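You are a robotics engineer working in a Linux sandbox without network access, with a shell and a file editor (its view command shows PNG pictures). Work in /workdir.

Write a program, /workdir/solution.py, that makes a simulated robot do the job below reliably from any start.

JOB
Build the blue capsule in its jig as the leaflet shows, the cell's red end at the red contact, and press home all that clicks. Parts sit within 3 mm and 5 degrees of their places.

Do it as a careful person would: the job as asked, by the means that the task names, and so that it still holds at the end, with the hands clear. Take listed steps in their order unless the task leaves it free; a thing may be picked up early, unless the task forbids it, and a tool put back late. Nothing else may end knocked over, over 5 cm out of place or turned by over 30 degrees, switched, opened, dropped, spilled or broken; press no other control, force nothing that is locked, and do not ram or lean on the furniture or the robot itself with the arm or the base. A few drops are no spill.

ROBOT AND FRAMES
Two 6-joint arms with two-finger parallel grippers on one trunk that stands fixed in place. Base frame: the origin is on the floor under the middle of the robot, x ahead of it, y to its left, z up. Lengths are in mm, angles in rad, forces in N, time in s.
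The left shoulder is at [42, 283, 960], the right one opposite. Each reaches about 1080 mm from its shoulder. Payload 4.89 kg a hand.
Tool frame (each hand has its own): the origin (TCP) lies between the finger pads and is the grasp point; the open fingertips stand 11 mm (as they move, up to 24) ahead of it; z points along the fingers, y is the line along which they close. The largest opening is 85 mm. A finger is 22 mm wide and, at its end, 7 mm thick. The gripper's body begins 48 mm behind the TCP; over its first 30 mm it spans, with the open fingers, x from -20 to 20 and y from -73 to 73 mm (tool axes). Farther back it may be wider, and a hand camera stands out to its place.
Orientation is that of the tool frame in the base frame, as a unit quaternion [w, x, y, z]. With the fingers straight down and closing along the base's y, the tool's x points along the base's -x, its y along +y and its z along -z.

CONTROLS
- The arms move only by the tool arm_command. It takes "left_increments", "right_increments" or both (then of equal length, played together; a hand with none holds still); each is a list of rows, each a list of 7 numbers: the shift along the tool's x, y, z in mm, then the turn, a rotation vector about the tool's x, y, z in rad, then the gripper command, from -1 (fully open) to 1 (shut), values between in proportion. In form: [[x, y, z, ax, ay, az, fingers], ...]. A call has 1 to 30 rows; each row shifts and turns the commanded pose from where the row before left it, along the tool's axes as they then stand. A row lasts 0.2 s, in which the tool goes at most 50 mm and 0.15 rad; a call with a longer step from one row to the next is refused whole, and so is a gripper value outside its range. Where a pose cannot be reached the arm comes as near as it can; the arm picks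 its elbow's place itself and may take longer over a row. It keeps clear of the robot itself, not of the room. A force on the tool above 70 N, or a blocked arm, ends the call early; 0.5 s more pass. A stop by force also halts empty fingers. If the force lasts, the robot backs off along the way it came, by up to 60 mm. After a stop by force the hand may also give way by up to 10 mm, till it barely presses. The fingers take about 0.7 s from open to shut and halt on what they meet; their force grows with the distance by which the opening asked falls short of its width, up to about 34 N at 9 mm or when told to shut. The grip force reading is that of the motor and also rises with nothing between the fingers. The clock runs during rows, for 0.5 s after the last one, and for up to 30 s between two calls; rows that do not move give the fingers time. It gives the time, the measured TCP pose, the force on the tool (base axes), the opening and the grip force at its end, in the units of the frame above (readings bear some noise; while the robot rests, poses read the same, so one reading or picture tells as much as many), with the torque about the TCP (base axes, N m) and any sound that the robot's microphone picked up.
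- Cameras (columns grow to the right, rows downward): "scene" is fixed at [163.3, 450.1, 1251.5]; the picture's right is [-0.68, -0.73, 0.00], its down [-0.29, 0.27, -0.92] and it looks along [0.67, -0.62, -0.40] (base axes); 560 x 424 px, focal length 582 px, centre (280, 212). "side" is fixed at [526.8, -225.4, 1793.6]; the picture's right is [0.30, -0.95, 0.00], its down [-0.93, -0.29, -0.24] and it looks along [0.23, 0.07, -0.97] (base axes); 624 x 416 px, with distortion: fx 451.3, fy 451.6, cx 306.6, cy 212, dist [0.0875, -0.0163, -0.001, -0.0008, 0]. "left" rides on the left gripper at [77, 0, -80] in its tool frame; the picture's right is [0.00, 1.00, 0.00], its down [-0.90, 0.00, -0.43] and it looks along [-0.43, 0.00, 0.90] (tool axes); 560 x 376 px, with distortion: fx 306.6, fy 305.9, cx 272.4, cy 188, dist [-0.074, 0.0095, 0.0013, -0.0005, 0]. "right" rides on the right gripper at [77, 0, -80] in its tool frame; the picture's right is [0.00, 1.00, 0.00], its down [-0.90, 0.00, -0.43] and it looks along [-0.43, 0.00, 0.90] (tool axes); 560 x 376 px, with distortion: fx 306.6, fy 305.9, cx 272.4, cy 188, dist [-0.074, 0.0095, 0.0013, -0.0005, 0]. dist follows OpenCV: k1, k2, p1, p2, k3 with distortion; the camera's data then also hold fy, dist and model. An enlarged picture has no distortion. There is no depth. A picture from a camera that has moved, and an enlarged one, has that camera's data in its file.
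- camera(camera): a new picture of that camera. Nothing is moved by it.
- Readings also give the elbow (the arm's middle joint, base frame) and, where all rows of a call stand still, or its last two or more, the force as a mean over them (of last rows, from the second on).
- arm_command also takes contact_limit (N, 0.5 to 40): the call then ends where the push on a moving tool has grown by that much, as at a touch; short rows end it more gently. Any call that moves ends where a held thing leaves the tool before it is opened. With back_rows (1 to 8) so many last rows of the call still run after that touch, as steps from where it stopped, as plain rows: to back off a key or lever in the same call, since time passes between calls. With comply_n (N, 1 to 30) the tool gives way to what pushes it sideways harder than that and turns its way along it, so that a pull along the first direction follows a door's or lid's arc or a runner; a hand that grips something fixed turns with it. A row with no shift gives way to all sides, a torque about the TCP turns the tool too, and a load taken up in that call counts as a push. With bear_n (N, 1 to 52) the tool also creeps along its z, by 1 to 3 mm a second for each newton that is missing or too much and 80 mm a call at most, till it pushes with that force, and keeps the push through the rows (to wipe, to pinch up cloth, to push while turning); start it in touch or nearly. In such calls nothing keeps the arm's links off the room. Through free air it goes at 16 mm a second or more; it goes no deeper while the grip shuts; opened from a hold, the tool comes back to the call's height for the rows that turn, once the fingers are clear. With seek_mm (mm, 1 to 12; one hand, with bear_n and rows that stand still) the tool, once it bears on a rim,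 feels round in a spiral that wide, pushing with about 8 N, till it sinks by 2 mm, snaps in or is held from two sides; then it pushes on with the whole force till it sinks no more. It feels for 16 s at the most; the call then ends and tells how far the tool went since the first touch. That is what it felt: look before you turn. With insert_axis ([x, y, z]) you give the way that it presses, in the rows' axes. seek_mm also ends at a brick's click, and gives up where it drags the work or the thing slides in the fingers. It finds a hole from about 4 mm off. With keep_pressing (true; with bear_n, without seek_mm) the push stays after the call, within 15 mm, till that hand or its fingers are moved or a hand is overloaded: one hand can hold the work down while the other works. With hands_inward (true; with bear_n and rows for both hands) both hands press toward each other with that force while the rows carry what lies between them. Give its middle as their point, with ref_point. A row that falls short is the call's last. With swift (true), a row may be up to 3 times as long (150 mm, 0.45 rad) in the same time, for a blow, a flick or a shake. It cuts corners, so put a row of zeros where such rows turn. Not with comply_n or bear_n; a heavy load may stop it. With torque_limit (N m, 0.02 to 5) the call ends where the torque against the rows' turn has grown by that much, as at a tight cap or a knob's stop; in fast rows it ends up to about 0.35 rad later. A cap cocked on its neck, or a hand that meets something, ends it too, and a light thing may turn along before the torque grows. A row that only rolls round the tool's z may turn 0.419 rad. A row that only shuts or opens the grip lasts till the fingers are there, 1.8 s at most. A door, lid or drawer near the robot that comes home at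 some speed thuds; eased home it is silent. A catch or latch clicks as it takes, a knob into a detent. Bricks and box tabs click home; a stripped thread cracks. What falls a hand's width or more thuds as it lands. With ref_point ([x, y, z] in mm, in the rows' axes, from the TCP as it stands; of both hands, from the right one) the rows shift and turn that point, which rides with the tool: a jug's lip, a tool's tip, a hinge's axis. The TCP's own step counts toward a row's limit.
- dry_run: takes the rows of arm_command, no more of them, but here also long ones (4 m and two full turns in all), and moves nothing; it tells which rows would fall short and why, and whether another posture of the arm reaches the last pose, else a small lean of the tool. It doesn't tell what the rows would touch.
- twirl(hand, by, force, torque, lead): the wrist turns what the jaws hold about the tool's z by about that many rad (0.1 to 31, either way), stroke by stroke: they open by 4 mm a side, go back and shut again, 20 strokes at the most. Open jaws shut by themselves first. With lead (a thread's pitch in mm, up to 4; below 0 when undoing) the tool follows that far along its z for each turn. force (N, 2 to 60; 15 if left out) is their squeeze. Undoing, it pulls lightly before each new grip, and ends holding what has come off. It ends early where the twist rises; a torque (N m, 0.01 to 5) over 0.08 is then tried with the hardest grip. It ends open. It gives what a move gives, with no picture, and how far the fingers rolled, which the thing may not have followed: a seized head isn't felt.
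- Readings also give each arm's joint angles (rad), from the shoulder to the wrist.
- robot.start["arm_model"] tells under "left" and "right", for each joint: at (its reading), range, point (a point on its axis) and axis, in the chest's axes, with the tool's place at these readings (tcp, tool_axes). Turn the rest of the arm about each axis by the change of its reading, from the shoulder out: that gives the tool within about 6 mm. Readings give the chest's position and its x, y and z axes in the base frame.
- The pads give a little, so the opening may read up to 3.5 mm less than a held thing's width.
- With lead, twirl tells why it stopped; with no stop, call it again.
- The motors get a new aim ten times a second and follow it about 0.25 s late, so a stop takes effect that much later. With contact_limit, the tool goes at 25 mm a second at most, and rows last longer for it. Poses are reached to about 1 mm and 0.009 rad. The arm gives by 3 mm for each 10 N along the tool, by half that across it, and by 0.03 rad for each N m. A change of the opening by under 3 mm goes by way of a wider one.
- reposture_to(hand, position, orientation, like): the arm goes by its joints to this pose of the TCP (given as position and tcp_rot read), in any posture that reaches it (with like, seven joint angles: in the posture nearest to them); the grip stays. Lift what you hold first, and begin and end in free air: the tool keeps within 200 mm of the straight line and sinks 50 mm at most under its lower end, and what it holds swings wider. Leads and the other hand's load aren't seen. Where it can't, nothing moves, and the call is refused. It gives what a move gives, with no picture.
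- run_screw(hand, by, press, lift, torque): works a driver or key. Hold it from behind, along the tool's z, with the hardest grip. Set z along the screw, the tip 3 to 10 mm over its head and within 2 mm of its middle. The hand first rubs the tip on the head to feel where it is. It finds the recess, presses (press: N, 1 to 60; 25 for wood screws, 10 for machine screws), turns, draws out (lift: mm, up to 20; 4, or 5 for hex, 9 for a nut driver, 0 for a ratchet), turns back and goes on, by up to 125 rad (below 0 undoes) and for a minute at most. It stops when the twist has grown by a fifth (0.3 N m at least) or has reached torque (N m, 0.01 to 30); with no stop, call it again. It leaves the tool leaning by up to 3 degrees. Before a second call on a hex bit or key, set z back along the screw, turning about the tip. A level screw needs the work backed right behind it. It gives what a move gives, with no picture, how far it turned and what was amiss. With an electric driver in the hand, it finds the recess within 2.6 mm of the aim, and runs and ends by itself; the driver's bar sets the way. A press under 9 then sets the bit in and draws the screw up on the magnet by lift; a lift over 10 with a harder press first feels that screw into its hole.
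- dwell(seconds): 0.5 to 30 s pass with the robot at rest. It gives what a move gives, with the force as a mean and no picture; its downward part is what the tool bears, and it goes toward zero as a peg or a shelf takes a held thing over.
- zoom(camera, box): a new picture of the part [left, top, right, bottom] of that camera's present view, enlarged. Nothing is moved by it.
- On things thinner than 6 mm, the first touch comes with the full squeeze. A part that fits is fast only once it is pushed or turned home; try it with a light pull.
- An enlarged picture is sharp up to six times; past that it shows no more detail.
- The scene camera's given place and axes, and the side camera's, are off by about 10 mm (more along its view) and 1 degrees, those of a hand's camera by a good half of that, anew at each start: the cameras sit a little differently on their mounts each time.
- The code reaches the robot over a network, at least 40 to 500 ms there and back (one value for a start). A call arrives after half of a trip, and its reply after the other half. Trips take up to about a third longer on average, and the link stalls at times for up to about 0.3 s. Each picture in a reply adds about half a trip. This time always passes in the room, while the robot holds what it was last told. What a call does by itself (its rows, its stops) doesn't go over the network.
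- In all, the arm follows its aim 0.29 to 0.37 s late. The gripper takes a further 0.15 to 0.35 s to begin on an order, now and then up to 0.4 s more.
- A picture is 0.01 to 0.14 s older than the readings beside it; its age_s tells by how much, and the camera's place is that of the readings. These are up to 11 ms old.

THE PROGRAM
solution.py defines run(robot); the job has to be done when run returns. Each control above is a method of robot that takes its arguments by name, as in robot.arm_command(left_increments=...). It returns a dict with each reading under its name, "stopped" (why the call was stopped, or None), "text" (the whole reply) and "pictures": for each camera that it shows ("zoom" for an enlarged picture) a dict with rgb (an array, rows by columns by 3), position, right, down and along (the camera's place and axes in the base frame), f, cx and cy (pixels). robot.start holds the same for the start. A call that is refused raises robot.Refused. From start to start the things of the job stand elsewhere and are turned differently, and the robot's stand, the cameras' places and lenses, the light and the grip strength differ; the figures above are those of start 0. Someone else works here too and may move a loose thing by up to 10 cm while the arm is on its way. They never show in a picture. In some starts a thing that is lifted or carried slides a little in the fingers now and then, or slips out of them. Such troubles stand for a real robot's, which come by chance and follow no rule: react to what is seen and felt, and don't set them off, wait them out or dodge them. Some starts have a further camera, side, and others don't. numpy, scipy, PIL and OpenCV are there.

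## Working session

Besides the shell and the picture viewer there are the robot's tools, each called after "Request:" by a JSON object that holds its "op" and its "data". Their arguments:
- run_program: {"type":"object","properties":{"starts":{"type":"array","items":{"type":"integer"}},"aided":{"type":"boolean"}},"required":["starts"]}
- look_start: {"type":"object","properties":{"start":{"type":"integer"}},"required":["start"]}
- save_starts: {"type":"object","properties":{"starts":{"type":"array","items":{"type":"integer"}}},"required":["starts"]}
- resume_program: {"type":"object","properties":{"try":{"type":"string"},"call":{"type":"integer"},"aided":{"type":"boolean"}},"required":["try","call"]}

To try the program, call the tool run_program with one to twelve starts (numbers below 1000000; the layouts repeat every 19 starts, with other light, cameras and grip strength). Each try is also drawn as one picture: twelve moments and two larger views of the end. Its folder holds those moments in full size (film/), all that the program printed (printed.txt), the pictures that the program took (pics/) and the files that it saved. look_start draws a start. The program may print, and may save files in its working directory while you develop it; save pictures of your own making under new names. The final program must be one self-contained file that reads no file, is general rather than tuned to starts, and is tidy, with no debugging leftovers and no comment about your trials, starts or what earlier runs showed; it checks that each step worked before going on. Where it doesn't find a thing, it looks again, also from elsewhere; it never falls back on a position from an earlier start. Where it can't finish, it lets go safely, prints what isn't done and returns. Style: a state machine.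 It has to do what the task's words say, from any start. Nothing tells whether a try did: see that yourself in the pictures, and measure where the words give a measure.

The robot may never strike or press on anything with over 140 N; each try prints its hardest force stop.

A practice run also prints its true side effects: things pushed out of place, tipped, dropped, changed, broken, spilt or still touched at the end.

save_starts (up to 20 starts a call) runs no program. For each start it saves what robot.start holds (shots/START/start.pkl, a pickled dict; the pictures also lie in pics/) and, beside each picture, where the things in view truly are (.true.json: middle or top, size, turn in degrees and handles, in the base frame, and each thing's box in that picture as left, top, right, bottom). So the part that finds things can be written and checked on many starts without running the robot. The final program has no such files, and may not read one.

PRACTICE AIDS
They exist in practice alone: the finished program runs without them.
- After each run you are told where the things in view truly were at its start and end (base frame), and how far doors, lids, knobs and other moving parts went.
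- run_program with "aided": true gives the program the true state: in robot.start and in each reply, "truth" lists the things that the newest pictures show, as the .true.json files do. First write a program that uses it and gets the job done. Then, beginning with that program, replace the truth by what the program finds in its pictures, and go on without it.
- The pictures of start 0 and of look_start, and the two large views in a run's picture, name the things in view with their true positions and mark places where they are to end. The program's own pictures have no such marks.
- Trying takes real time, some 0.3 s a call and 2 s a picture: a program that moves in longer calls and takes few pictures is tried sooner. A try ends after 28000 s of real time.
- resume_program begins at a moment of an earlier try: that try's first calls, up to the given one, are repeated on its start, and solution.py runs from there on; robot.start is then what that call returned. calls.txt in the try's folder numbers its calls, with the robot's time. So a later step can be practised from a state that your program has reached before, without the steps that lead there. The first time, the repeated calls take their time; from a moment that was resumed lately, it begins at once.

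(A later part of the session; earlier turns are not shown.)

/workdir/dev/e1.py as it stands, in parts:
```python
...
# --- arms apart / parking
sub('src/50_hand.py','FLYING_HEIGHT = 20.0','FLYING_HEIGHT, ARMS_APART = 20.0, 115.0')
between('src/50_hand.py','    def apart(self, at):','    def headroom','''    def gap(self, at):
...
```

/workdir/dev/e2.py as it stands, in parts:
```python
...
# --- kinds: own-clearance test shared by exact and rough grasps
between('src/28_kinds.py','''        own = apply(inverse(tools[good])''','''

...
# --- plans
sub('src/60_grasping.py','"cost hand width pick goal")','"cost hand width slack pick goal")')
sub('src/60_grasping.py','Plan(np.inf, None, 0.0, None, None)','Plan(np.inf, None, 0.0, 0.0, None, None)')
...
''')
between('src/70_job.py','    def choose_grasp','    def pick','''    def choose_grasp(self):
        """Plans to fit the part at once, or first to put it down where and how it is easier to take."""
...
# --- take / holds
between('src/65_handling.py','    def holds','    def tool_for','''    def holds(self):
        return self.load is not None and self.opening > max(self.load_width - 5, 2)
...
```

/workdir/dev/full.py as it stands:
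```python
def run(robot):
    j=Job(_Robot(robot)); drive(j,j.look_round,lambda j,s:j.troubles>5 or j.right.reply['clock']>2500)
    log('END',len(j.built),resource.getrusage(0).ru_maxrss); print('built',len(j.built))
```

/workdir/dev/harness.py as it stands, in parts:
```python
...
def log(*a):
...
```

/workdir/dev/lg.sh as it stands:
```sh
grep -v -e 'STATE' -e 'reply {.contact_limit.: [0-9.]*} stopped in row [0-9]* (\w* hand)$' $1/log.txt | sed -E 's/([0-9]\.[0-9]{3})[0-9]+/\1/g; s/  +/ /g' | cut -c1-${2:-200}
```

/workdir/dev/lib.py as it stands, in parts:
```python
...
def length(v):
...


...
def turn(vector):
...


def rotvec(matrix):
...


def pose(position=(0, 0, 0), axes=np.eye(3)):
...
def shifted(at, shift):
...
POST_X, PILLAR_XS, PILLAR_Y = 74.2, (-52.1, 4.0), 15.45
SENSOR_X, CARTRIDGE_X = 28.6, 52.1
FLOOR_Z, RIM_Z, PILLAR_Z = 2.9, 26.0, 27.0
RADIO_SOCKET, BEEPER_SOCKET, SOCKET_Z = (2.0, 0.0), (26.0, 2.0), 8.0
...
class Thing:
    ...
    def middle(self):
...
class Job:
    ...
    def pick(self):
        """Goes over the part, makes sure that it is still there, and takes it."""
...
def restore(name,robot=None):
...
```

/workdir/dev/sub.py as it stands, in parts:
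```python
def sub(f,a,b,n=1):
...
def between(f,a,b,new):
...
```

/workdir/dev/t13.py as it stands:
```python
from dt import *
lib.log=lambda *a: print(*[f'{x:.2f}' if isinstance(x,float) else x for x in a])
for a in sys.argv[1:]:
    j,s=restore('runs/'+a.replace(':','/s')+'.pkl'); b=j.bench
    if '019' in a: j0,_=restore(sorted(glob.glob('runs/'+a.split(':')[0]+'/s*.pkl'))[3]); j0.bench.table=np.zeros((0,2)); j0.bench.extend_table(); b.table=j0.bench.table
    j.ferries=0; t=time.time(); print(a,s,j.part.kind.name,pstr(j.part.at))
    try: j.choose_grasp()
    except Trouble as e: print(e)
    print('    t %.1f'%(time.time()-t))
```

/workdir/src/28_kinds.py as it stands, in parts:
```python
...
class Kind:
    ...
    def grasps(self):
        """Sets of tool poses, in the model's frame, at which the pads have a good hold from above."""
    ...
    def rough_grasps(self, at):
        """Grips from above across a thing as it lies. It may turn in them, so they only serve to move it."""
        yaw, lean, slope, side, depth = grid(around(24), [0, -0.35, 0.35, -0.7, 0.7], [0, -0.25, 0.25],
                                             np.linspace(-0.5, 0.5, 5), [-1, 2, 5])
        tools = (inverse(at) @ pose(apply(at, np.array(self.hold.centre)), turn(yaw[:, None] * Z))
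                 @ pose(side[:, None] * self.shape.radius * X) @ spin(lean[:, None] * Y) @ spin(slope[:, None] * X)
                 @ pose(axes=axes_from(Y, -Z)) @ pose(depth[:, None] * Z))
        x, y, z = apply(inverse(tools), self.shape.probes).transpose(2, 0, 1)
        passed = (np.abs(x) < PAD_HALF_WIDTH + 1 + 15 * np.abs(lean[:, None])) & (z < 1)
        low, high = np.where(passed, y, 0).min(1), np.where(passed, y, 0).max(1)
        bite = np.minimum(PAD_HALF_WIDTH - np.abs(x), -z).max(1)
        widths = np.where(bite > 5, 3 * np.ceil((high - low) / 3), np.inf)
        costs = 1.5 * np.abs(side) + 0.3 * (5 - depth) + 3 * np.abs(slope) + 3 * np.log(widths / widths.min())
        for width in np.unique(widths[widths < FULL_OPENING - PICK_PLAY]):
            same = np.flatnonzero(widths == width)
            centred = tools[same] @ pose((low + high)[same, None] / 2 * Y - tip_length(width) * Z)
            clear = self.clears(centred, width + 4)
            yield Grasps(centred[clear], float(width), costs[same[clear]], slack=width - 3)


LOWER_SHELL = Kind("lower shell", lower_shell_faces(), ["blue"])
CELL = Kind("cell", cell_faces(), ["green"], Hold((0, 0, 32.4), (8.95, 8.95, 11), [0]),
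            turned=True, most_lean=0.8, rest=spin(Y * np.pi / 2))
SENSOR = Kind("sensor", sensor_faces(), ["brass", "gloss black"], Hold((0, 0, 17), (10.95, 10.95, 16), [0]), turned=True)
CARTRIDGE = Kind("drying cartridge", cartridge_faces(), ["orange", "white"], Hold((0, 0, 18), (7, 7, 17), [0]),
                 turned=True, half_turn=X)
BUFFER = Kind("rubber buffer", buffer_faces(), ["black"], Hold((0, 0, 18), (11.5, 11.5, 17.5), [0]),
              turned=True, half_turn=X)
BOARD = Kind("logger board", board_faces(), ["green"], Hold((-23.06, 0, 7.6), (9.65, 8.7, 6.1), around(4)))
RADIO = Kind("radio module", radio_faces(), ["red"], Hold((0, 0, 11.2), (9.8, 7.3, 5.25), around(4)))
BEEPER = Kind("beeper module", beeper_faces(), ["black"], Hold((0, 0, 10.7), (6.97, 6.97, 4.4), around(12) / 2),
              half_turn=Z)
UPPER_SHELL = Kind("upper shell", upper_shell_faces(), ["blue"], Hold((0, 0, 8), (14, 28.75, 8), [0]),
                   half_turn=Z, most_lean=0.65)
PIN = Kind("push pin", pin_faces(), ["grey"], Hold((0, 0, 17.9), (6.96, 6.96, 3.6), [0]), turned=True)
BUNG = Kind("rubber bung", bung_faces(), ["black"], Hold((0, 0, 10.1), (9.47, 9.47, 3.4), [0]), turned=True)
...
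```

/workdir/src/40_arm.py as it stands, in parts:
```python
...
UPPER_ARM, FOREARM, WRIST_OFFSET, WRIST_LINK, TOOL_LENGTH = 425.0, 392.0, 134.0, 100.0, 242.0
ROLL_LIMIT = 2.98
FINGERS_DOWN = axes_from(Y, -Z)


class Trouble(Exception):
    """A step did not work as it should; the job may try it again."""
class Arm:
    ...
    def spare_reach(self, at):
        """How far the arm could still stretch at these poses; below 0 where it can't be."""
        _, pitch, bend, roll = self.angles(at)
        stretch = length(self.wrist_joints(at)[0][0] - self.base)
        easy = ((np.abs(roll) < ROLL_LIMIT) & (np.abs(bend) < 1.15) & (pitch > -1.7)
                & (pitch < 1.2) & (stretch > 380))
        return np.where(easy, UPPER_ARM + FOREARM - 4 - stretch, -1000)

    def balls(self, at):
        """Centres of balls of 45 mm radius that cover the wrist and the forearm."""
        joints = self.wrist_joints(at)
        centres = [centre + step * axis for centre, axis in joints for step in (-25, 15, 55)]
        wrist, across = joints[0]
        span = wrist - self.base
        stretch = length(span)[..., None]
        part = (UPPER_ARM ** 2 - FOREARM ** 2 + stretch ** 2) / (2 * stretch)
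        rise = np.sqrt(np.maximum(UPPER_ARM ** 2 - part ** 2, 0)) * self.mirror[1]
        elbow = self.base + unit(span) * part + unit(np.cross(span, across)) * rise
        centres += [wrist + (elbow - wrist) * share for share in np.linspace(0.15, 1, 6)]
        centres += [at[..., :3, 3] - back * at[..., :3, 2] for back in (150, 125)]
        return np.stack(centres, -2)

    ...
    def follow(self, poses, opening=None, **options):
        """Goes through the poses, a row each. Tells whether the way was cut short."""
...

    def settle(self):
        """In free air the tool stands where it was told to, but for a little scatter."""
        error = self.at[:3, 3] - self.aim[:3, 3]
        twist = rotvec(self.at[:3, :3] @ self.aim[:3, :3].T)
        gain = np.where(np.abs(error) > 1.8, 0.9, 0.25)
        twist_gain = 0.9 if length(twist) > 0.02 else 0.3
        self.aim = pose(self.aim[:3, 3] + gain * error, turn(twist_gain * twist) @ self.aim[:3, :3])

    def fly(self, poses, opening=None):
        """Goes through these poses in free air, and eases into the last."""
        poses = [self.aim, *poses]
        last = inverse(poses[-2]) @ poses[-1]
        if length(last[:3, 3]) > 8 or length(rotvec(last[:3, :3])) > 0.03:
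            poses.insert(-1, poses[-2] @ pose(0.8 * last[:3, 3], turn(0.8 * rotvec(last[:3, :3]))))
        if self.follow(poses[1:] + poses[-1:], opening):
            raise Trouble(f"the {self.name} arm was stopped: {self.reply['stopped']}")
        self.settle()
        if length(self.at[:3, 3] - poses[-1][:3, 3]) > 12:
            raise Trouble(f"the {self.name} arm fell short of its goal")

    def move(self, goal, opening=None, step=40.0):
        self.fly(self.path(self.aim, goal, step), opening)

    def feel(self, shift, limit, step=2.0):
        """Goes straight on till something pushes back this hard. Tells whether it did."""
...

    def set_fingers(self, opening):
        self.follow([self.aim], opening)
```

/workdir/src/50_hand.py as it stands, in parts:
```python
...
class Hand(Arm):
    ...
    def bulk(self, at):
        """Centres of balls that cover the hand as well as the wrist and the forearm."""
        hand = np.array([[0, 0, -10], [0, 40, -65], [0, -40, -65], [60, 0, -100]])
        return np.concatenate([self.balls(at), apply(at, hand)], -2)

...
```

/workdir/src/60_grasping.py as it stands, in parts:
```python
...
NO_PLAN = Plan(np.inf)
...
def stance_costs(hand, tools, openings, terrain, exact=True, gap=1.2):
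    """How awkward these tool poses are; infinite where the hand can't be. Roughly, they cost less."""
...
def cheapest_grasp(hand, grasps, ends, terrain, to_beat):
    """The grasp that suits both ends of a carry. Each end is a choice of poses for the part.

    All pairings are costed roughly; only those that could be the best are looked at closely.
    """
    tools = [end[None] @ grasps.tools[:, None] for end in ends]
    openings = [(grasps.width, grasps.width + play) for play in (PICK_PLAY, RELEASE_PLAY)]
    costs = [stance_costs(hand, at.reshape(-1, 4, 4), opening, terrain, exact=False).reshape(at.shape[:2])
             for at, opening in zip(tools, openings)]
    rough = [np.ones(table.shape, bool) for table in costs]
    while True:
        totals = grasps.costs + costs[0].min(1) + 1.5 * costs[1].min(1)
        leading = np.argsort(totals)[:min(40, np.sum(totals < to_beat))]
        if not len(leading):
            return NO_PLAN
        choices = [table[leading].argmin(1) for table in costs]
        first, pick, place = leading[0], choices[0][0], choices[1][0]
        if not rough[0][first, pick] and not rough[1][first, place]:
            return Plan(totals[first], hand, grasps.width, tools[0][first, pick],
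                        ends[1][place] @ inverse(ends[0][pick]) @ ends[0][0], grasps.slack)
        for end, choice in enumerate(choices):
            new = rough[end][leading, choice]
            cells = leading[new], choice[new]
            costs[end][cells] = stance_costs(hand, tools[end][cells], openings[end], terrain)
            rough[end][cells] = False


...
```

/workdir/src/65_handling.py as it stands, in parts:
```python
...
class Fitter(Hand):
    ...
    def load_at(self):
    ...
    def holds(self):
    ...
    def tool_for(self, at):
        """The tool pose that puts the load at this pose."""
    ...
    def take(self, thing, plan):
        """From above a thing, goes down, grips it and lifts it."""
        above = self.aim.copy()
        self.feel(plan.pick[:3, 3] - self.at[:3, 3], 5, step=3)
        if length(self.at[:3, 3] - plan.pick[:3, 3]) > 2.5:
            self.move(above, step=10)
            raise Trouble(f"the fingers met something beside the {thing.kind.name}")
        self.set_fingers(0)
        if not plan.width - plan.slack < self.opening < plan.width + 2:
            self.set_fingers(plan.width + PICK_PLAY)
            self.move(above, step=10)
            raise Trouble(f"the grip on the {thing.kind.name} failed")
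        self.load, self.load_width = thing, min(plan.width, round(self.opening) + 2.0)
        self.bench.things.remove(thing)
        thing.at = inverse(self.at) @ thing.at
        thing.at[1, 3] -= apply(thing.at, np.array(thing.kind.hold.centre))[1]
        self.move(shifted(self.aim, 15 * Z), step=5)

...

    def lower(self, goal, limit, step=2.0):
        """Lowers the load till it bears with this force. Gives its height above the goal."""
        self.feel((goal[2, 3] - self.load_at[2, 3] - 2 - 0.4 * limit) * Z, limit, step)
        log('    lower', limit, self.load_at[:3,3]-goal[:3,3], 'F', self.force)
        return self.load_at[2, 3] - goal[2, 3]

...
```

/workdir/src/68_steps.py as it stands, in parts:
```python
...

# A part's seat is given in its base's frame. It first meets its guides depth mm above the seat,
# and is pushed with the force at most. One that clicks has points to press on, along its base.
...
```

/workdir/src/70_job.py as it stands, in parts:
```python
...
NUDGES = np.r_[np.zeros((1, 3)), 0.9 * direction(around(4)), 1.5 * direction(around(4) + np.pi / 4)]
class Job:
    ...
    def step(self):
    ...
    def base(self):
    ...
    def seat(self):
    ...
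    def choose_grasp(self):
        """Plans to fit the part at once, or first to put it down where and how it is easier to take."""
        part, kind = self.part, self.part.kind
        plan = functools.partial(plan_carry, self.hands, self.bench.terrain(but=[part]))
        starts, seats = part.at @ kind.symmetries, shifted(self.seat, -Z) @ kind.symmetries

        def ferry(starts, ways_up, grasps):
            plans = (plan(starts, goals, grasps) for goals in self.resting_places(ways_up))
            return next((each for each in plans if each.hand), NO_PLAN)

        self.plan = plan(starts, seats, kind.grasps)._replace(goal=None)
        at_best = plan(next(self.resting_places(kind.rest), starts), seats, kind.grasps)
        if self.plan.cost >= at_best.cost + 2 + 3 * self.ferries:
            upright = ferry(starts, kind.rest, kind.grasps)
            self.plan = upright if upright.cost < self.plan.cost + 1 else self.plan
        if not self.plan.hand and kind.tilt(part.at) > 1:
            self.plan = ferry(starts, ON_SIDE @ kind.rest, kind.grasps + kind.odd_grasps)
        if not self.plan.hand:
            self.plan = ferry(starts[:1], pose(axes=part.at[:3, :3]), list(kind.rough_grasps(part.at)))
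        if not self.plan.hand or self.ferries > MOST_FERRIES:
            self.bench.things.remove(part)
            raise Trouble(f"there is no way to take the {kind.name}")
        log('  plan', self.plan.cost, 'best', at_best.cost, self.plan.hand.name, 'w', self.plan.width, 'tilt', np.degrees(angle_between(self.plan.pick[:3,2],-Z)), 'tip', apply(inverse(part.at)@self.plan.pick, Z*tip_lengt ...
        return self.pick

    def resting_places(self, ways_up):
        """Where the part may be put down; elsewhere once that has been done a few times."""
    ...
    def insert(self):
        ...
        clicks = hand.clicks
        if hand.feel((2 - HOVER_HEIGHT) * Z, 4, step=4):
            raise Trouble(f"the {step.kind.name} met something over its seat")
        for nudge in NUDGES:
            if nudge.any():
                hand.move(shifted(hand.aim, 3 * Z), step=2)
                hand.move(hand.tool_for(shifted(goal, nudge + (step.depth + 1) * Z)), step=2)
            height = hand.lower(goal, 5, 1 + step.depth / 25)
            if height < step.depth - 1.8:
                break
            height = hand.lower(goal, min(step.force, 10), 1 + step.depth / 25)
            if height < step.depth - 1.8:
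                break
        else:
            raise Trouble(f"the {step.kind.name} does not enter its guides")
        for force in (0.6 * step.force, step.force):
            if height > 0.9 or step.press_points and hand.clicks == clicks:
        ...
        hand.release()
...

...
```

```bash
cd /workdir; export OMP_NUM_THREADS=1
bash dev/lg.sh runs/020_start112 170 | grep -v anchor | awk '/located push/{f=1} f' | head -24; echo; bash dev/lg.sh runs/020_start113 170 | grep -v anchor | awk '/located rubber buf/{f=1} f' | head -24; grep stock runs/020_start113/log.txt | head -2; echo;  bash dev/lg.sh runs/020_start108 150 | grep -e located -e plan -e TROUBLE -e stock | cut -c1-130
```

```text
[392] located push pin [ 678.9 -207.2 762.2] yaw -58.8 tilt 179.8 0.79 moved [-0.97 -0.59 -0.2 ]
[392] plan 0.91 best 4.33 right w 15.00 tilt 0.00 tip [-0.01 0. 19.9 ] FERRY [ 680. -140. 762.2] yaw -58.8 tilt 179.8
[394] hover support 0.91
[397] took 13.50 15.00
[399] lower 3 [ 0.24 0.06 -0.2 ] F [ 0.5 0.4 -0.4]
[407] located push pin [ 680.7 -140.1 762.7] yaw 160.2 tilt 179.9 0.80 moved [ 0.49 -0.13 0.68]
[407] plan 0.90 best 4.33 right w 15.00 tilt 0.00 tip [-0. 0. 19.9] FERRY [ 680. -140. 762.2] yaw 160.2 tilt 179.9
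[409] hover support 0.89
[412] took 13.80 15.00
[414] lower 3 [-1.54 -0.59 0.29] F [-0.5 0.7 0.6]
[422] located push pin [ 678.4 -140.7 762.3] yaw 170.4 tilt 179.7 0.78 moved [-0.11 -0.08 -0.14]
[422] plan 0.90 best 4.33 right w 15.00 tilt 0.00 tip [-0.01 0.01 19.9 ] FERRY [ 680.1 -140. 762.2] yaw 170.4 tilt 179.7
[424] hover support 0.92
[427] took 13.20 15.00
[429] lower 3 [-0.38 -0.34 0.23] F [0. 0. 1.]
[437] located push pin [ 679.8 -140.2 762.2] yaw 161.4 tilt 179.6 0.78 moved [ 0.13 0.08 -0.18]
[437] plan 0.91 best 4.33 right w 15.00 tilt 0.00 tip [-0.01 0.01 19.9 ] FERRY [ 680. -209.9 762.2] yaw 161.4 tilt 179.6
[439] hover support 0.92
[442] took 13.50 15.00
[444] lower 3 [-0.17 0.51 -0.05] F [-1. -0.7 0.5]
[452] located push pin [ 679.6 -209.3 761.9] yaw 160.6 tilt 179.3 0.73 moved [-0.21 0.04 -0.21]
[452] plan 0.91 best 4.33 right w 15.00 tilt 0.00 tip [ 0.01 0.02 19.9 ] FERRY [ 680. -209.9 762.2] yaw 160.6 tilt 179.3
[454] hover support 0.89
[457] took 13.80 15.00

[184] located rubber buffer [632.5 187.3 776.2] yaw -6.0 tilt 179.8 0.91 moved [-1.02 -0.24 -0.4 ]
[184] plan 3.20 best 3.20 right w 23.00 tilt 0.16 tip [-0. -0. 10.33] 
[187] hover support 0.95
[190] took 22.40 23.00
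[194] in hand 0.91 0.91 (([-0.81, 0.45, -1.21]), (0.013))
[197] lower 5 [ 1.12 -0.05 43.38] F [0.2 0.3 0. ]
[198] lower 10 [ 0.92 0.05 43.08] F [-1.2 0.6 0. ]
[201] lower 5 [ 2.16 0.55 44.28] F [ 0.5 0.5 -0.3]
[202] lower 10 [ 2.16 0.55 44.28] F [-0.2 0.2 1. ]
[205] lower 5 [ 0.59 0.72 42.98] F [0. 0.1 0.1]
[206] lower 10 [ 0.49 0.82 42.78] F [-0.4 -1.1 1.1]
[209] lower 5 [-0.56 -0.13 0.28] F [0. 0.1 1.4]
[213] seated? 0.39 (([-0.06, -0.89, 0.35]), (0.009)) True
[220] located rubber buffer [1018.3 -721.9 774.2] yaw -170.6 tilt 106.1 0.22 moved [ -3.93 -12.8 11.64]
[233] stock kitting block [789. 170. 749.] 0.94; kitting block [ 738. -341. 749.] 0.98; upper shell [ 799. -493. 752.] 0.99; logger board [ 699. -125. 746.] 0.72; radio m
[239] located rubber buffer [ 944.8 -722.7 757.7] yaw 165.2 tilt 105.5 0.22 moved [-9.86 7.04 -7.11]
[283] stock kitting block [780. 189. 748.] 0.87; kitting block [ 738. -341. 748.] 0.92; upper shell [ 799. -494. 752.] 0.98; logger board [ 699. -125. 745.] 0.79; radio m
[297] stock kitting block [780. 189. 748.] 0.87; kitting block [ 738. -341. 748.] 0.92; upper shell [ 799. -494. 752.] 0.98; logger board [ 699. -125. 745.] 0.79; radio m
[337] stock kitting block [781. 189. 749.] 0.98; kitting block [ 738. -342. 750.] 0.99; upper shell [ 799. -494. 752.] 0.99; logger board [ 700. -126. 752.] 0.74; radio m
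[351] stock kitting block [781. 189. 749.] 0.98; kitting block [ 738. -342. 750.] 0.99; upper shell [ 799. -494. 752.] 0.99; logger board [ 700. -126. 752.] 0.74; radio m
[390] stock kitting block [781. 189. 749.] 0.98; kitting block [ 738. -341. 749.] 0.97; upper shell [ 800. -494. 752.] 0.99; logger board [ 700. -125. 746.] 0.70; rubber 
[396] located rubber buffer [ 998.5 -699.2 749.5] yaw 3.2 tilt 99.9 0.22 moved [-7.05 -7.14 -8.11]
[409] stock kitting block [781. 189. 749.] 0.98; kitting block [ 738. -341. 749.] 0.97; upper shell [ 800. -494. 752.] 0.99; logger board [ 700. -125. 746.] 0.70; radio m
[452] stock kitting block [781. 189. 749.] 0.87; kitting block [ 738. -341. 749.] 0.95; upper shell [ 799. -494. 752.] 0.99; logger board [ 700. -125. 747.] 0.70; rubber 
[90]   stock kitting block [789. 170. 749.] 0.94; kitting block [ 738. -341.  749.] 0.98; upper shell [ 799. -493.  752.] 0.99; logger board [ 699. -125.  746.] 0.72; cell [849.  63. 750.] 0.77; rubber buffer [633. 188. 759.] 0.88; rubber buffer [1005. -708.  758.] 0.51; sensor [760.  47. 757.] 0.65; drying cartridge [902. 113. 760.] 0.49; radio module [704. -12. 748.] 0.55; push pin [ 621. -161.  751.] 0.77; push pin [883. -57. 751.] 0.74; rubber bung [630.  -7. 747.] 0.79; beeper module [ 925. -114.  747.] 0.79
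[233]   stock kitting block [789. 170. 749.] 0.94; kitting block [ 738. -341.  749.] 0.98; upper shell [ 799. -493.  752.] 0.99; logger board [ 699. -125.  746.] 0.72; radio module [704. -12. 748.] 0.55; push pin [ 621. -161.  751.] 0.77; push pin [883. -57. 751.] 0.74; rubber bung [630.  -7. 747.] 0.79; beeper module [ 925. -114.  747.] 0.79; rubber buffer [ 937. -729.  760.] 0.46

[92] stock kitting block [816. 161. 748.] 0.85; kitting block [ 744. -386. 750.] 0.91; upper shell [ 920. -398. 752.] 0.99; logger
[98] located cell [908. -75.7 757.4] yaw 80.6 tilt 97.9 0.77 moved [ 0.25 0.07 -0.38]
[98] plan 5.96 best 4.89 right w 17.90 tilt 18.23 tip [ 5.53 -1.48 33.54] 
[120] located sensor [750.5 65.6 750.4] yaw 108.5 tilt 89.9 0.88 moved [ 0.26 0.2 -0.6 ]
[120] plan 4.22 best 2.13 right w 21.90 tilt 44.93 tip [-0.94 -0. 16.06] FERRY [740. -70. 739.6] yaw -45.0 tilt 0.0
[136] located sensor [739.2 -70.6 740. ] yaw -26.4 tilt 0.1 0.88 moved [ 0.09 -0.29 0.04]
[136] plan 2.13 best 2.13 right w 21.90 tilt 0.15 tip [-0. 0. 21.] 
[159] located drying cartridge [721.2 165.2 757.6] yaw 17.7 tilt 0.0 0.82 moved [ 0.18 -0.01 -0.42]
[159] plan 2.90 best 2.63 right w 14.00 tilt 0.01 tip [-0. 0. 14.] 
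[185] located rubber buffer [853.1 118.7 793.8] yaw -2.0 tilt 179.9 0.92 moved [-0.09 0.08 -1.16]
[185] plan 4.01 best 3.44 left w 23.00 tilt 22.49 tip [ 0.92 0.25 12.46] 
[208] located rubber buffer [802.2 114.6 793.9] yaw 24.6 tilt 179.9 0.92 moved [ 0.01 0.02 -0.9 ]
[208] plan 3.59 best 3.21 right w 23.00 tilt 11.19 tip [ 1.4 -0.37 9.9 ] 
[213] TROUBLE the fingers met something beside the rubber buffer
[223] located rubber buffer [802.1 114.8 757.8] yaw 0.4 tilt 0.0 0.93 moved [-0.12 0.17 -0.05]
[223] plan 3.58 best 3.21 right w 23.00 tilt 11.21 tip [ 1.25 0.72 26.1 ] 
[257] located logger board [ 752.5 -413.2 757.7] yaw -69.4 tilt 0.0 0.77 moved [ 0.24 -0.1 -0.15]
[257] plan 2.67 best 2.63 right w 17.40 tilt 11.21 tip [-23.08 0. 7.5 ] 
[280] located beeper module [ 792.8 -148.6 740.1] yaw -13.1 tilt 0.3 0.93 moved [0.21 0.18 0.23]
[280] plan 3.85 best 3.85 right w 13.94 tilt 0.26 tip [-0. -0. 8.9] 
[314] located radio module [983.7 -28.5 739.5] yaw 141.0 tilt 0.3 0.87 moved [ 0.46 0.19 -1.41]
[314] plan 3.36 best 2.90 left w 14.60 tilt 33.59 tip [-2.36 0. 7.67] FERRY [740. -70. 739.6] yaw 157.5 tilt 0.0
[332] located radio module [739.5 -71.4 739.8] yaw 157.7 tilt 0.9 0.87 moved [ 0.05 -0.24 0.49]
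[332] plan 2.92 best 2.90 right w 14.60 tilt 11.27 tip [ 0.03 0. 11.35] 
[354] located upper shell [ 919.9 -398.3 738.8] yaw 63.7 tilt 0.2 0.99 moved [-0.26 -0.24 -0.51]
[354] plan 1.72 best 1.69 right w 57.50 tilt 0.16 tip [-0. 0. 5.33] 
[375] located push pin [804.8 455.9 752.4] yaw 88.3 tilt 85.8 0.23 moved [ 2.27 -0.11 3.65]
[387] stock kitting block [816. 161. 748.] 0.85; kitting block [ 744. -386. 750.] 0.91; push pin [ 687. -213. 752.] 0.85; rubber b
[394] located push pin [ 686.5 -212.2 740.1] yaw -53.5 tilt 0.4 0.89 moved [ 0.02 0.36 -1.21]
[394] plan 4.62 best 4.62 right w 13.92 tilt 0.42 tip [-0. 0. 16.4] 
[448] stock kitting block [815. 161. 749.] 0.91; kitting block [ 743. -386. 747.] 0.78; rubber bung [ 754. -492. 746.] 0.83
[492] stock kitting block [816. 161. 748.] 0.90; kitting block [ 743. -386. 748.] 0.95; rubber bung [ 755. -492. 747.] 0.85
[532] stock kitting block [816. 161. 748.] 0.86; kitting block [ 743. -386. 749.] 0.99; rubber bung [ 754. -492. 748.] 0.83
[572] stock kitting block [816. 161. 749.] 0.89; kitting block [ 744. -386. 750.] 0.98; rubber bung [ 755. -492. 747.] 0.83
[612] stock kitting block [816. 161. 748.] 0.89; kitting block [ 744. -386. 750.] 0.97; rubber bung [ 755. -492. 747.] 0.85
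[652] stock kitting block [815. 161. 748.] 0.90; kitting block [ 744. -386. 748.] 0.77; rubber bung [ 755. -492. 748.] 0.84
[693] stock kitting block [816. 161. 748.] 0.86; kitting block [ 743. -387. 747.] 0.94; rubber bung [ 755. -492. 747.] 0.85
[735] stock kitting block [816. 161. 748.] 0.89; kitting block [ 744. -386. 750.] 0.91; push pin [ 800. -263. 749.] 0.61; rubber b
[741] located push pin [ 793.2 -261.9 740.9] yaw -50.3 tilt 37.0 0.87 moved [ 0.02 -0.05 0.78]
[741] plan 4.58 best 4.33 right w 13.92 tilt 9.18 tip [ 1.85 1.85 15.28] FERRY [740. -80. 739.6] yaw -22.5 tilt 0.0
[756] located push pin [739.4 -80.6 740. ] yaw 37.6 tilt 0.5 0.88 moved [-0.36 -0.2 0.18]
[756] plan 4.33 best 4.33 right w 13.92 tilt 0.51 tip [ 0. -0. 16.4] 
[778] located rubber bung [ 754.6 -491.9 739.8] yaw 13.1 tilt 0.2 0.97 moved [-0.36 -0.29 -1.1 ]
[778] plan 4.33 best 4.31 right w 18.94 tilt 0.17 tip [0. 0. 8.4] 
```

```bash
cd /workdir; export OMP_NUM_THREADS=1; grep -B6 'TROUBLE the fingers met' runs/020_start108/log.txt runs/020_start112/log.txt -h | cut -c1-200; bash dev/lg.sh runs/020_start100 170 | grep -v anchor | awk '/located upper/{f=1} /located push/{f=0} f'; cat > dev/t12.py <<'E'
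from dt import *
j,s=restore('runs/020_start108/s0208.pkl'); print(s,j.plan.pick.round(2),[ (t.kind.name,t.middle.round()) for t in j.bench.things if length(t.middle-j.part.middle)<120])
E
python3 dev/t12.py
```

```text
[201] STATE locate 4 cpu 31 clock 363.90
[208]   located rubber buffer [802.2 114.6 793.9] yaw 24.6 tilt 179.9 0.92 moved [ 0.01  0.02 -0.9 ]
[208] STATE choose_grasp 4 cpu 31 clock 376.30
[208]   plan 3.59 best 3.21 right w 23.00 tilt 11.19 tip [ 1.4  -0.37  9.9 ] 
[208] STATE pick 4 cpu 32 clock 376.30
[211]   hover support 0.98
[213] TROUBLE the fingers met something beside the rubber buffer
--
[461] STATE locate 9 cpu 75 clock 810.70
[467]   located push pin [ 680.8 -210.   762.7] yaw 142.3 tilt 179.5 0.81 moved [-0.52 -0.07  0.7 ]
[467] STATE choose_grasp 9 cpu 76 clock 818.20
[467]   plan 0.91 best 4.33 right w 15.00 tilt 0.00 tip [-0.02  0.   19.9 ] FERRY [ 680.1 -210.1  762.2] yaw 142.3 tilt 179.5
[467] STATE pick 9 cpu 78 clock 818.20
[469]   hover support 0.95
[471] TROUBLE the fingers met something beside the push pin
[457] located upper shell [1064.4 -415.5 739.2] yaw -116.0 tilt 0.4 0.99 moved [ -6. -11.66 -0.57]
[457] plan 5.30 best 2.02 right w 75.00 tilt 24.47 tip [ 60.5 -18.66 17.04] FERRY [ 779.9 -119.9 740.4] yaw -116.0 tilt 0.4
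[459] hover support 0.99
[463] TROUBLE the grip on the upper shell failed
[472] located upper shell [1104.7 -426. 739.5] yaw 39.0 tilt 0.7 0.98 moved [ 40.33 -10.56 0.36]
[472] plan 4.75 best 2.02 right w 63.00 tilt 40.11 tip [-26.69 -3.03 8.8 ] FERRY [ 779.9 -119.9 740.3] yaw 61.5 tilt 0.7
[474] hover support 0.96
[477] took 58.80 63.00
[479] lower 3 [-0.07 -0.02 -0.48] F [ 0. -0.4 0.8]
[487] located upper shell [ 778.9 -119.1 739.5] yaw -124.6 tilt 0.3 0.98 moved [-1.03 0.83 -0.3 ]
[487] plan 2.01 best 2.02 right w 57.50 tilt 0.26 tip [0. 0. 5.33] 
[489] hover support 0.97
[492] took 57.90 57.50
[496] in hand 0.90 0.90 (([ 0.25, 0.5 , -0.81]), (0.028))
[499] reply {'contact_limit': 5} heard: snap / stopped in row 9 (right hand)
[499] lower 5 [-0.8 0.41 0.77] F [-0.8 -0.3 -0.2]
pick [[ -0.76  -0.64   0.15 799.73]
 [ -0.63   0.77   0.12 112.58]
 [ -0.19   0.    -0.98 807.59]
 [  0.     0.     0.     1.  ]] [('kitting block', array([816., 161., 748.])), ('rubber buffer', array([802., 115., 776.]))]
```

```bash
cd /workdir && export OMP_NUM_THREADS=1; cat > dev/e3.py <<'E'
from sub import *
# --- arm
between('src/40_arm.py','''        easy = (''','''    def balls''','''        easy = (np.abs(roll) < ROLL_LIMIT) & (np.abs(bend) < 1.15) & (pitch > -1.7) & (pitch < 1.2)
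        folded = np.interp(stretch, [200, 300, 390, 430], [-100, 0, 8, 400])
        return np.where(easy, np.minimum(UPPER_ARM + FOREARM - 4 - stretch, folded), -1000)

''')
sub('src/40_arm.py','could still stretch at','could still stretch or fold at')
sub('src/40_arm.py','that cover the wrist and the forearm.','that cover the arm down to the wrist.')
sub('src/40_arm.py','''        centres += [at[..., :3, 3] - back''','''        centres += [elbow + (self.base - elbow) * share + 165 * across for share in (0, 0.2, 0.4)]
        centres += [at[..., :3, 3] - back''')
sub('src/50_hand.py','as well as the wrist and the forearm.','as well as the arm.')
between('src/40_arm.py','    def settle','    def fly','''    def settle(self, gain=0.25):
        """In free air the tool stands where it was told to, but for a little scatter."""
        error = self.at[:3, 3] - self.aim[:3, 3]
        twist = rotvec(self.at[:3, :3] @ self.aim[:3, :3].T)
        self.aim = pose(self.aim[:3, 3] + np.where(np.abs(error) > 2.2, 0.9, gain) * error,
                        turn((0.9 if length(twist) > 0.02 else 0.3) * twist) @ self.aim[:3, :3])

''')
between('src/40_arm.py','''        self.settle()
        if length''','    def move','''        if "out of reach" in self.reply["text"] and length(self.at[:3, 3] - self.aim[:3, 3]) > 3:
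            raise Trouble(f"the {self.name} arm fell short of its goal")
        self.settle()

''')
sub('src/40_arm.py','''    def set_fingers''','''    def approach(self, position, limit):
        """Feels its way to a place in legs, each of which makes up for the miss of the one before.

        Tells whether it got there.
        """
        for share, gain in ((0.45, 0.75), (0.6, 0.45), (1, 0)):
            if self.feel(share * (position - self.aim[:3, 3]), limit, step=3):
                return length(position - self.at[:3, 3]) < 2.5
            if gain:
                self.settle(gain)
        return True

    def set_fingers''')
# --- handling
sub('src/65_handling.py','''        self.feel(plan.pick[:3, 3] - self.at[:3, 3], 5, step=3)
        if length(self.at[:3, 3] - plan.pick[:3, 3]) > 2.5:
''','''        if not self.approach(plan.pick[:3, 3], 5):
''')
sub('src/65_handling.py','''    def lower(self''','''    def creep(self, height, force):
        """Lets the load sink to a height by steps that never push harder than this. Tells whether it did."""
        for _ in range(16):
            push = max(self.force[2], 0)
            if self.load_at[2, 3] < height or push > 0.85 * force or not self.holds():
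                break
            self.follow([shifted(self.aim, -min((force - push) / STIFFNESS, 1.5) * Z)] * 3)
            log('      creep', self.load_at[:3,3]-height*Z, self.force)
        return self.load_at[2, 3] < height

    def lower(self''')
sub('src/40_arm.py','''ROLL_LIMIT = 2.98
''','''ROLL_LIMIT = 2.98
STIFFNESS = 3.0  # N for each mm that the tool is held back
''')
between('src/70_job.py','''        if hand.feel((2 - HOVER''','''        for force in (0.6''','''        for nudge in NUDGES:
            if nudge.any():
                hand.move(hand.tool_for(shifted(goal, nudge + (step.depth + 7) * Z)), step=2)
            if not hand.approach(hand.tool_for(goal)[:3, 3] + nudge + (step.depth + 1.5) * Z, 4):
                raise Trouble(f"the {step.kind.name} met something over its seat")
            if hand.creep(goal[2, 3] + step.depth - 1.8, step.touch):
                break
        else:
            raise Trouble(f"the {step.kind.name} does not enter its guides")
        height = hand.lower(goal, step.touch, 1 + step.depth / 25)
''')
between('src/68_steps.py','# A part',None,'''# A part's seat is given in its base's frame. It first meets its guides depth mm above the seat.
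# It is eased into them with the touch, and pushed home with the force at most, both in N.
# One that clicks has points to press on, along its base.
Step = collections.namedtuple("Step", "kind base seat depth touch force press_points", defaults=[()])
STEPS = [
    Step(CELL, LOWER_SHELL, shifted(CELL.rest, [-56.45, 0, 15]), 18.0, 8, 24, [0]),
    Step(SENSOR, LOWER_SHELL, pose([SENSOR_X, 0, FLOOR_Z]), 10.9, 7, 12),
    Step(CARTRIDGE, LOWER_SHELL, pose([CARTRIDGE_X, 0, FLOOR_Z]), 10.9, 7, 12),
    *(Step(BUFFER, LOWER_SHELL, pose([x, 0, FLOOR_Z]), 44.1, 10, 15) for x in (-POST_X, POST_X)),
    Step(BOARD, LOWER_SHELL, pose([-23, 0, PILLAR_Z]), 5.5, 4, 7),
    Step(BEEPER, BOARD, pose([*BEEPER_SOCKET, SOCKET_Z - 5.8]), 5.8, 5, 14, [0]),
    Step(RADIO, BOARD, pose([*RADIO_SOCKET, SOCKET_Z - 5.9]), 5.9, 5, 18, [0]),
    Step(UPPER_SHELL, LOWER_SHELL, pose([0, 0, RIM_Z]), 5.4, 8, 30, [-55, 55]),
    *(Step(PIN, UPPER_SHELL, pose([x, 0, 26 - 13.2]), 13.2, 6, 25, [0]) for x in (-POST_X, POST_X)),
    Step(BUNG, UPPER_SHELL, pose([0, 0, 26 - 5.57]), 5.57, 14, 25, [0]),
]
''')
# --- rough grasps: no wedges
sub('src/28_kinds.py','[0, -0.35, 0.35, -0.7, 0.7]','[0, -0.4, 0.4, -0.8, 0.8]')
between('src/28_kinds.py','''        costs = 1.5 * np.abs(side)''','''        for width in''','''        wedge = np.ptp(np.where(passed & (x > -2), y, 0), axis=1) - np.ptp(np.where(passed & (x < 2), y, 0), axis=1)
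        costs = (1.5 * np.abs(side) + 0.3 * (5 - depth) + 3 * np.abs(slope) + 0.4 * np.abs(wedge)
                 + 4 * np.log(widths / widths.min()))
''')
# --- drops for the on-side ferry
between('src/70_job.py','''        def ferry(''','''        self.plan = plan(starts, seats''','''        def ferry(starts, ways_up, grasps, drops=(0,)):
            plans = (plan(starts, shifted(goals, drop * Z), grasps)
                     for goals in self.resting_places(ways_up) for drop in drops)
            return next((each for each in plans if each.hand), NO_PLAN)

''')
sub('src/70_job.py','kind.grasps + kind.odd_grasps)','kind.grasps + kind.odd_grasps, (0, 5, 10, 15))')
sub('src/60_grasping.py','''    costs = [stance_costs(hand, at.reshape(-1, 4, 4), opening, terrain, exact=False).reshape(at.shape[:2])
             for at, opening in zip(tools, openings)]
''','''    costs, live = [np.full(at.shape[:2], np.inf) for at in tools], grasps.costs < to_beat
    for table, at, opening in zip(costs, tools, openings):
        table[live] = stance_costs(hand, at[live].reshape(-1, 4, 4), opening, terrain, False).reshape(-1, at.shape[1])
        live &= np.isfinite(table.min(1))
''')
E
python3 dev/e3.py && bash dev/build.sh dev/harness.py dev/full.py; python3 dev/t13.py 020_start112:0392 020_start112:0407 020_start100:0457 019_start11:0539; grep -h -A3 "lower 5" runs/020_start1{00,03,08,10,11}/log.txt | grep -e lower -e snap | sed -E 's/reply.*heard/heard/; s/ +/ /g; s/F \[.*//; s/\/ stopped.*//' | awk '{printf "%s; ", $0} NR%6==0{print ""}' | cut -c1-260
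```

```text
020_start112:0392 pick push pin [ 678.88 -207.16  762.18] yaw -58.82 tilt 179.77
  plan 7.04 best 4.33 right w 13.92 tilt 56.08 tip [-6.918 -1.854 11.861] FERRY [ 669.7 -144.3  756.8] yaw 112.5 tilt 90.0
    t 1.4
020_start112:0407 pick push pin [ 680.75 -140.05  762.67] yaw 160.25 tilt 179.86
  plan 7.05 best 4.33 right w 13.92 tilt 56.36 tip [-1.854 -6.918 11.861] FERRY [ 669.7 -144.3  756.8] yaw 112.5 tilt 90.0
    t 0.7
020_start100:0457 pick upper shell [1064.38 -415.46  739.17] yaw -116.04 tilt 0.43
  plan 7.78 best 2.02 right w 75.00 tilt 26.82 tip [ 60.776 -19.007  16.854] FERRY [ 779.9 -119.9  740.4] yaw -116.0 tilt 0.4
    t 0.9
019_start11:0539 recover radio module [842.11  94.7  747.5 ] yaw 144.06 tilt 89.84
  plan 3.43 best 2.40 left w 24.00 tilt 0.00 tip [-2.041 -4.978  8.095] FERRY [684.3 -57.  747.4] yaw -148.4 tilt 89.8
    t 7.5
[109] lower 5 [0.01 0.08 5.76] ; [110] heard: snap; [110] lower 14.40 [-0.01 0.01 0.21] ; [152] lower 5 [-0.41 0.41 0.25] ; [176] lower 5 [ 0.41 0.02 -0.05] ; [205] lower 5 [ 0.42 -0.07 0.12] ; 
[228] lower 5 [ 0.03 -0.4 0.23] ; [251] lower 5 [-0.06 0.53 0.54] ; [285] lower 5 [ 0.18 -0.1 4.25] ; [286] heard: snap ; [286] lower 10 [0.38 0. 0.45] ; [447] lower 5 [ 0.01 -0.55 2.77] ; 
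[448] heard: snap ; [448] lower 10.80 [ 0.06 -0.5 0.07] ; [499] lower 5 [-0.8 0.41 0.77] ; [520] lower 5 [ 0.23 -0.25 7.75] ; [521] heard: snap; [521] lower 15.00 [ 0.67 -0.04 0.35] ; 
[542] lower 5 [ 0.3 -0.37 5.74] ; [543] heard: snap; [543] lower 15.00 [ 0.78 -0.53 0.14] ; [564] lower 5 [-0.11 -0.19 4.02] ; [565] heard: snap; [565] lower 10 [0.05 0.01 0.12] ; 
[112] lower 5 [0.4 0.38 5.99] ; [113] heard: snap; [113] lower 14.40 [ 0.46 0.42 -0. ] ; [134] lower 5 [ 0.36 -0.02 -0.08] ; [178] lower 5 [ 0.25 -0.33 9.46] ; [179] lower 10 [ 0.25 -0.23 0.36] ; 
[202] lower 5 [ 0.62 0.78 42.79] ; [203] lower 10 [0.7 0.27 0.3 ] ; [227] lower 5 [-0.28 -0.35 0.4 ] ; [250] lower 5 [-0.52 0.82 0.24] ; [284] lower 5 [-0.4 0.71 4.17] ; [285] heard: snap ; 
[285] lower 10 [-0. -0.19 -0.03] ; [356] lower 5 [-0.33 0.9 3.37] ; [357] heard: snap; [357] lower 10.80 [-0.27 1.15 0.18] ; [378] lower 5 [-0.9 0.01 0.56] ; [415] lower 5 [-0.45 -0.15 5.91] ; 
[416] heard: snap; [416] lower 15.00 [-0.29 -0.01 0.11] ; [452] lower 5 [ 0.89 0.47 12.11] ; [453] lower 10 [1.59 0.17 3.41] ; [454] heard: snap; [475] lower 5 [0.64 0.04 4.86] ; 
[476] heard: snap ; [476] lower 10 [0.54 0.04 0.66] ; [110] lower 5 [-0.26 -0.13 6.22] ; [111] heard: snap ; [111] lower 14.40 [-0.27 -0.15 -0.02] ; [148] lower 5 [ 0.47 -0.46 0.32] ; 
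[172] lower 5 [ 1.18 -0.31 8.97] ; [173] lower 6.00 [ 1.13 -0.37 8.97] ; [197] lower 5 [-0.4 0.01 0.35] ; [236] lower 5 [-1.11 0.1 44.32] ; [237] lower 10 [ 0.26 -0.04 42.52] ; [240] lower 5 [ 0.76 -0.64 43.22] ; 
[241] lower 10 [ 1.1 -0.56 42.43] ; [244] lower 5 [ 0.2 0.74 43.53] ; [245] lower 10 [ 0.34 0.82 42.23] ; [269] lower 5 [ 0.7 -0.34 0.69] ; [304] lower 5 [0.2 0.21 3.59] ; [305] heard: snap ; 
[305] lower 8.40 [0.13 0.01 0.39] ; [344] lower 5 [-0.04 0.47 3.26] ; [345] heard: snap; [345] lower 10.80 [0.11 0.21 0.17] ; [366] lower 5 [-1. -0.51 0.01] ; [406] lower 5 [ 0.73 -0.28 5.51] ; 
[407] heard: snap; [407] lower 15.00 [0.79 0.04 0.01] ; [768] lower 5 [-0.44 -0.23 5.7 ] ; [769] heard: snap; [769] lower 15.00 [-0.28 -0.61 0.2 ] ; [790] lower 5 [-0.17 -0.27 4.91] ; 
[791] heard: snap ; [791] lower 10 [ 0.37 -0.37 0.52] ; [130] lower 5 [ 0.16 -0.64 5.58] ; [131] heard: snap ; [131] lower 14.40 [-0.02 -0.01 -0.27] ; [152] lower 5 [ 0.27 -0.25 0.1 ] ; 
[200] lower 5 [0.73 0.51 9.23] ; [201] lower 10 [0.73 0.61 0.03] ; [225] lower 5 [-0.36 -0.85 43.18] ; [226] lower 10 [-0.3 -0.78 0.32] ; [249] lower 5 [-0.66 -0.62 0.05] ; [272] lower 5 [-0.21 -0.06 0.69] ; 
[306] lower 5 [ 0.85 -0.29 3.26] ; [307] heard: snap ; [307] lower 8.40 [0.51 0.32 0.26] ; [330] lower 5 [-0.4 -0. 3.24] ; [331] heard: snap ; [331] lower 10.80 [-0.35 -0.15 0.44] ; 
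[352] lower 5 [-0.35 1.02 0.67] ; [373] lower 5 [0.16 0.04 5.75] ; [374] heard: snap; [374] lower 15.00 [ 0.5 -0.05 0.05] ; [436] lower 5 [ 0.12 -0.3 5.75] ; [437] heard: snap; 
[437] lower 15.00 [ 0.98 0. -0.05] ; [473] lower 5 [0.87 0.2 4.31] ; [474] heard: snap ; [474] lower 10 [0.77 0.3 1.01] ; [114] lower 5 [-0.09 0.17 5.89] ; [115] heard: snap; 
[115] lower 14.40 [0.33 0.3 0.03] ; [143] lower 5 [0.01 0.48 0.2 ] ; [167] lower 5 [0.53 0.48 0.32] ; [190] lower 5 [ 0.35 -0.13 42.49] ; [191] lower 10 [ 0.55 -0.53 -0.01] ; [214] lower 5 [ 0.37 -0.65 0.38] ; 
[237] lower 5 [ 0.49 -0.35 -0.15] ; [291] lower 5 [-0.26 -0.05 3.51] ; [292] heard: snap ; [292] lower 8.40 [-0.26 -0.15 0.61] ; [314] lower 5 [-0.03 0.26 3.59] ; [315] heard: snap ; 
[315] lower 10.80 [ 0.17 -0.04 0.49] ; [336] lower 5 [-1.01 -0.16 0.97] ; [337] lower 18.00 [-0.78 -0.36 0.88] ; [358] lower 5 [-0.33 0.01 5.66] ; [359] heard: snap; [359] lower 15.00 [ 0.05 0.01 -0.04] ; 
[385] lower 5 [ 1.35 0.07 12.66] ; [386] lower 10 [ 1.43 -0.03 12.66] ; [389] lower 5 [ 2.03 0.57 12.96] ; [390] lower 10 [ 1.93 0.47 12.86] ; [393] lower 5 [ 0.83 1.27 12.26] ; [394] lower 10 [ 0.63 1.17 12.06] ; 
[397] lower 5 [-0.52 0.11 5.67] ; [398] heard: snap; [398] lower 15.00 [-0.42 0.11 0.37] ; [419] lower 5 [ 0.31 -0.94 4.08] ; [420] heard: snap; [420] lower 10 [ 0.64 -0.68 0.38] ; 
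```

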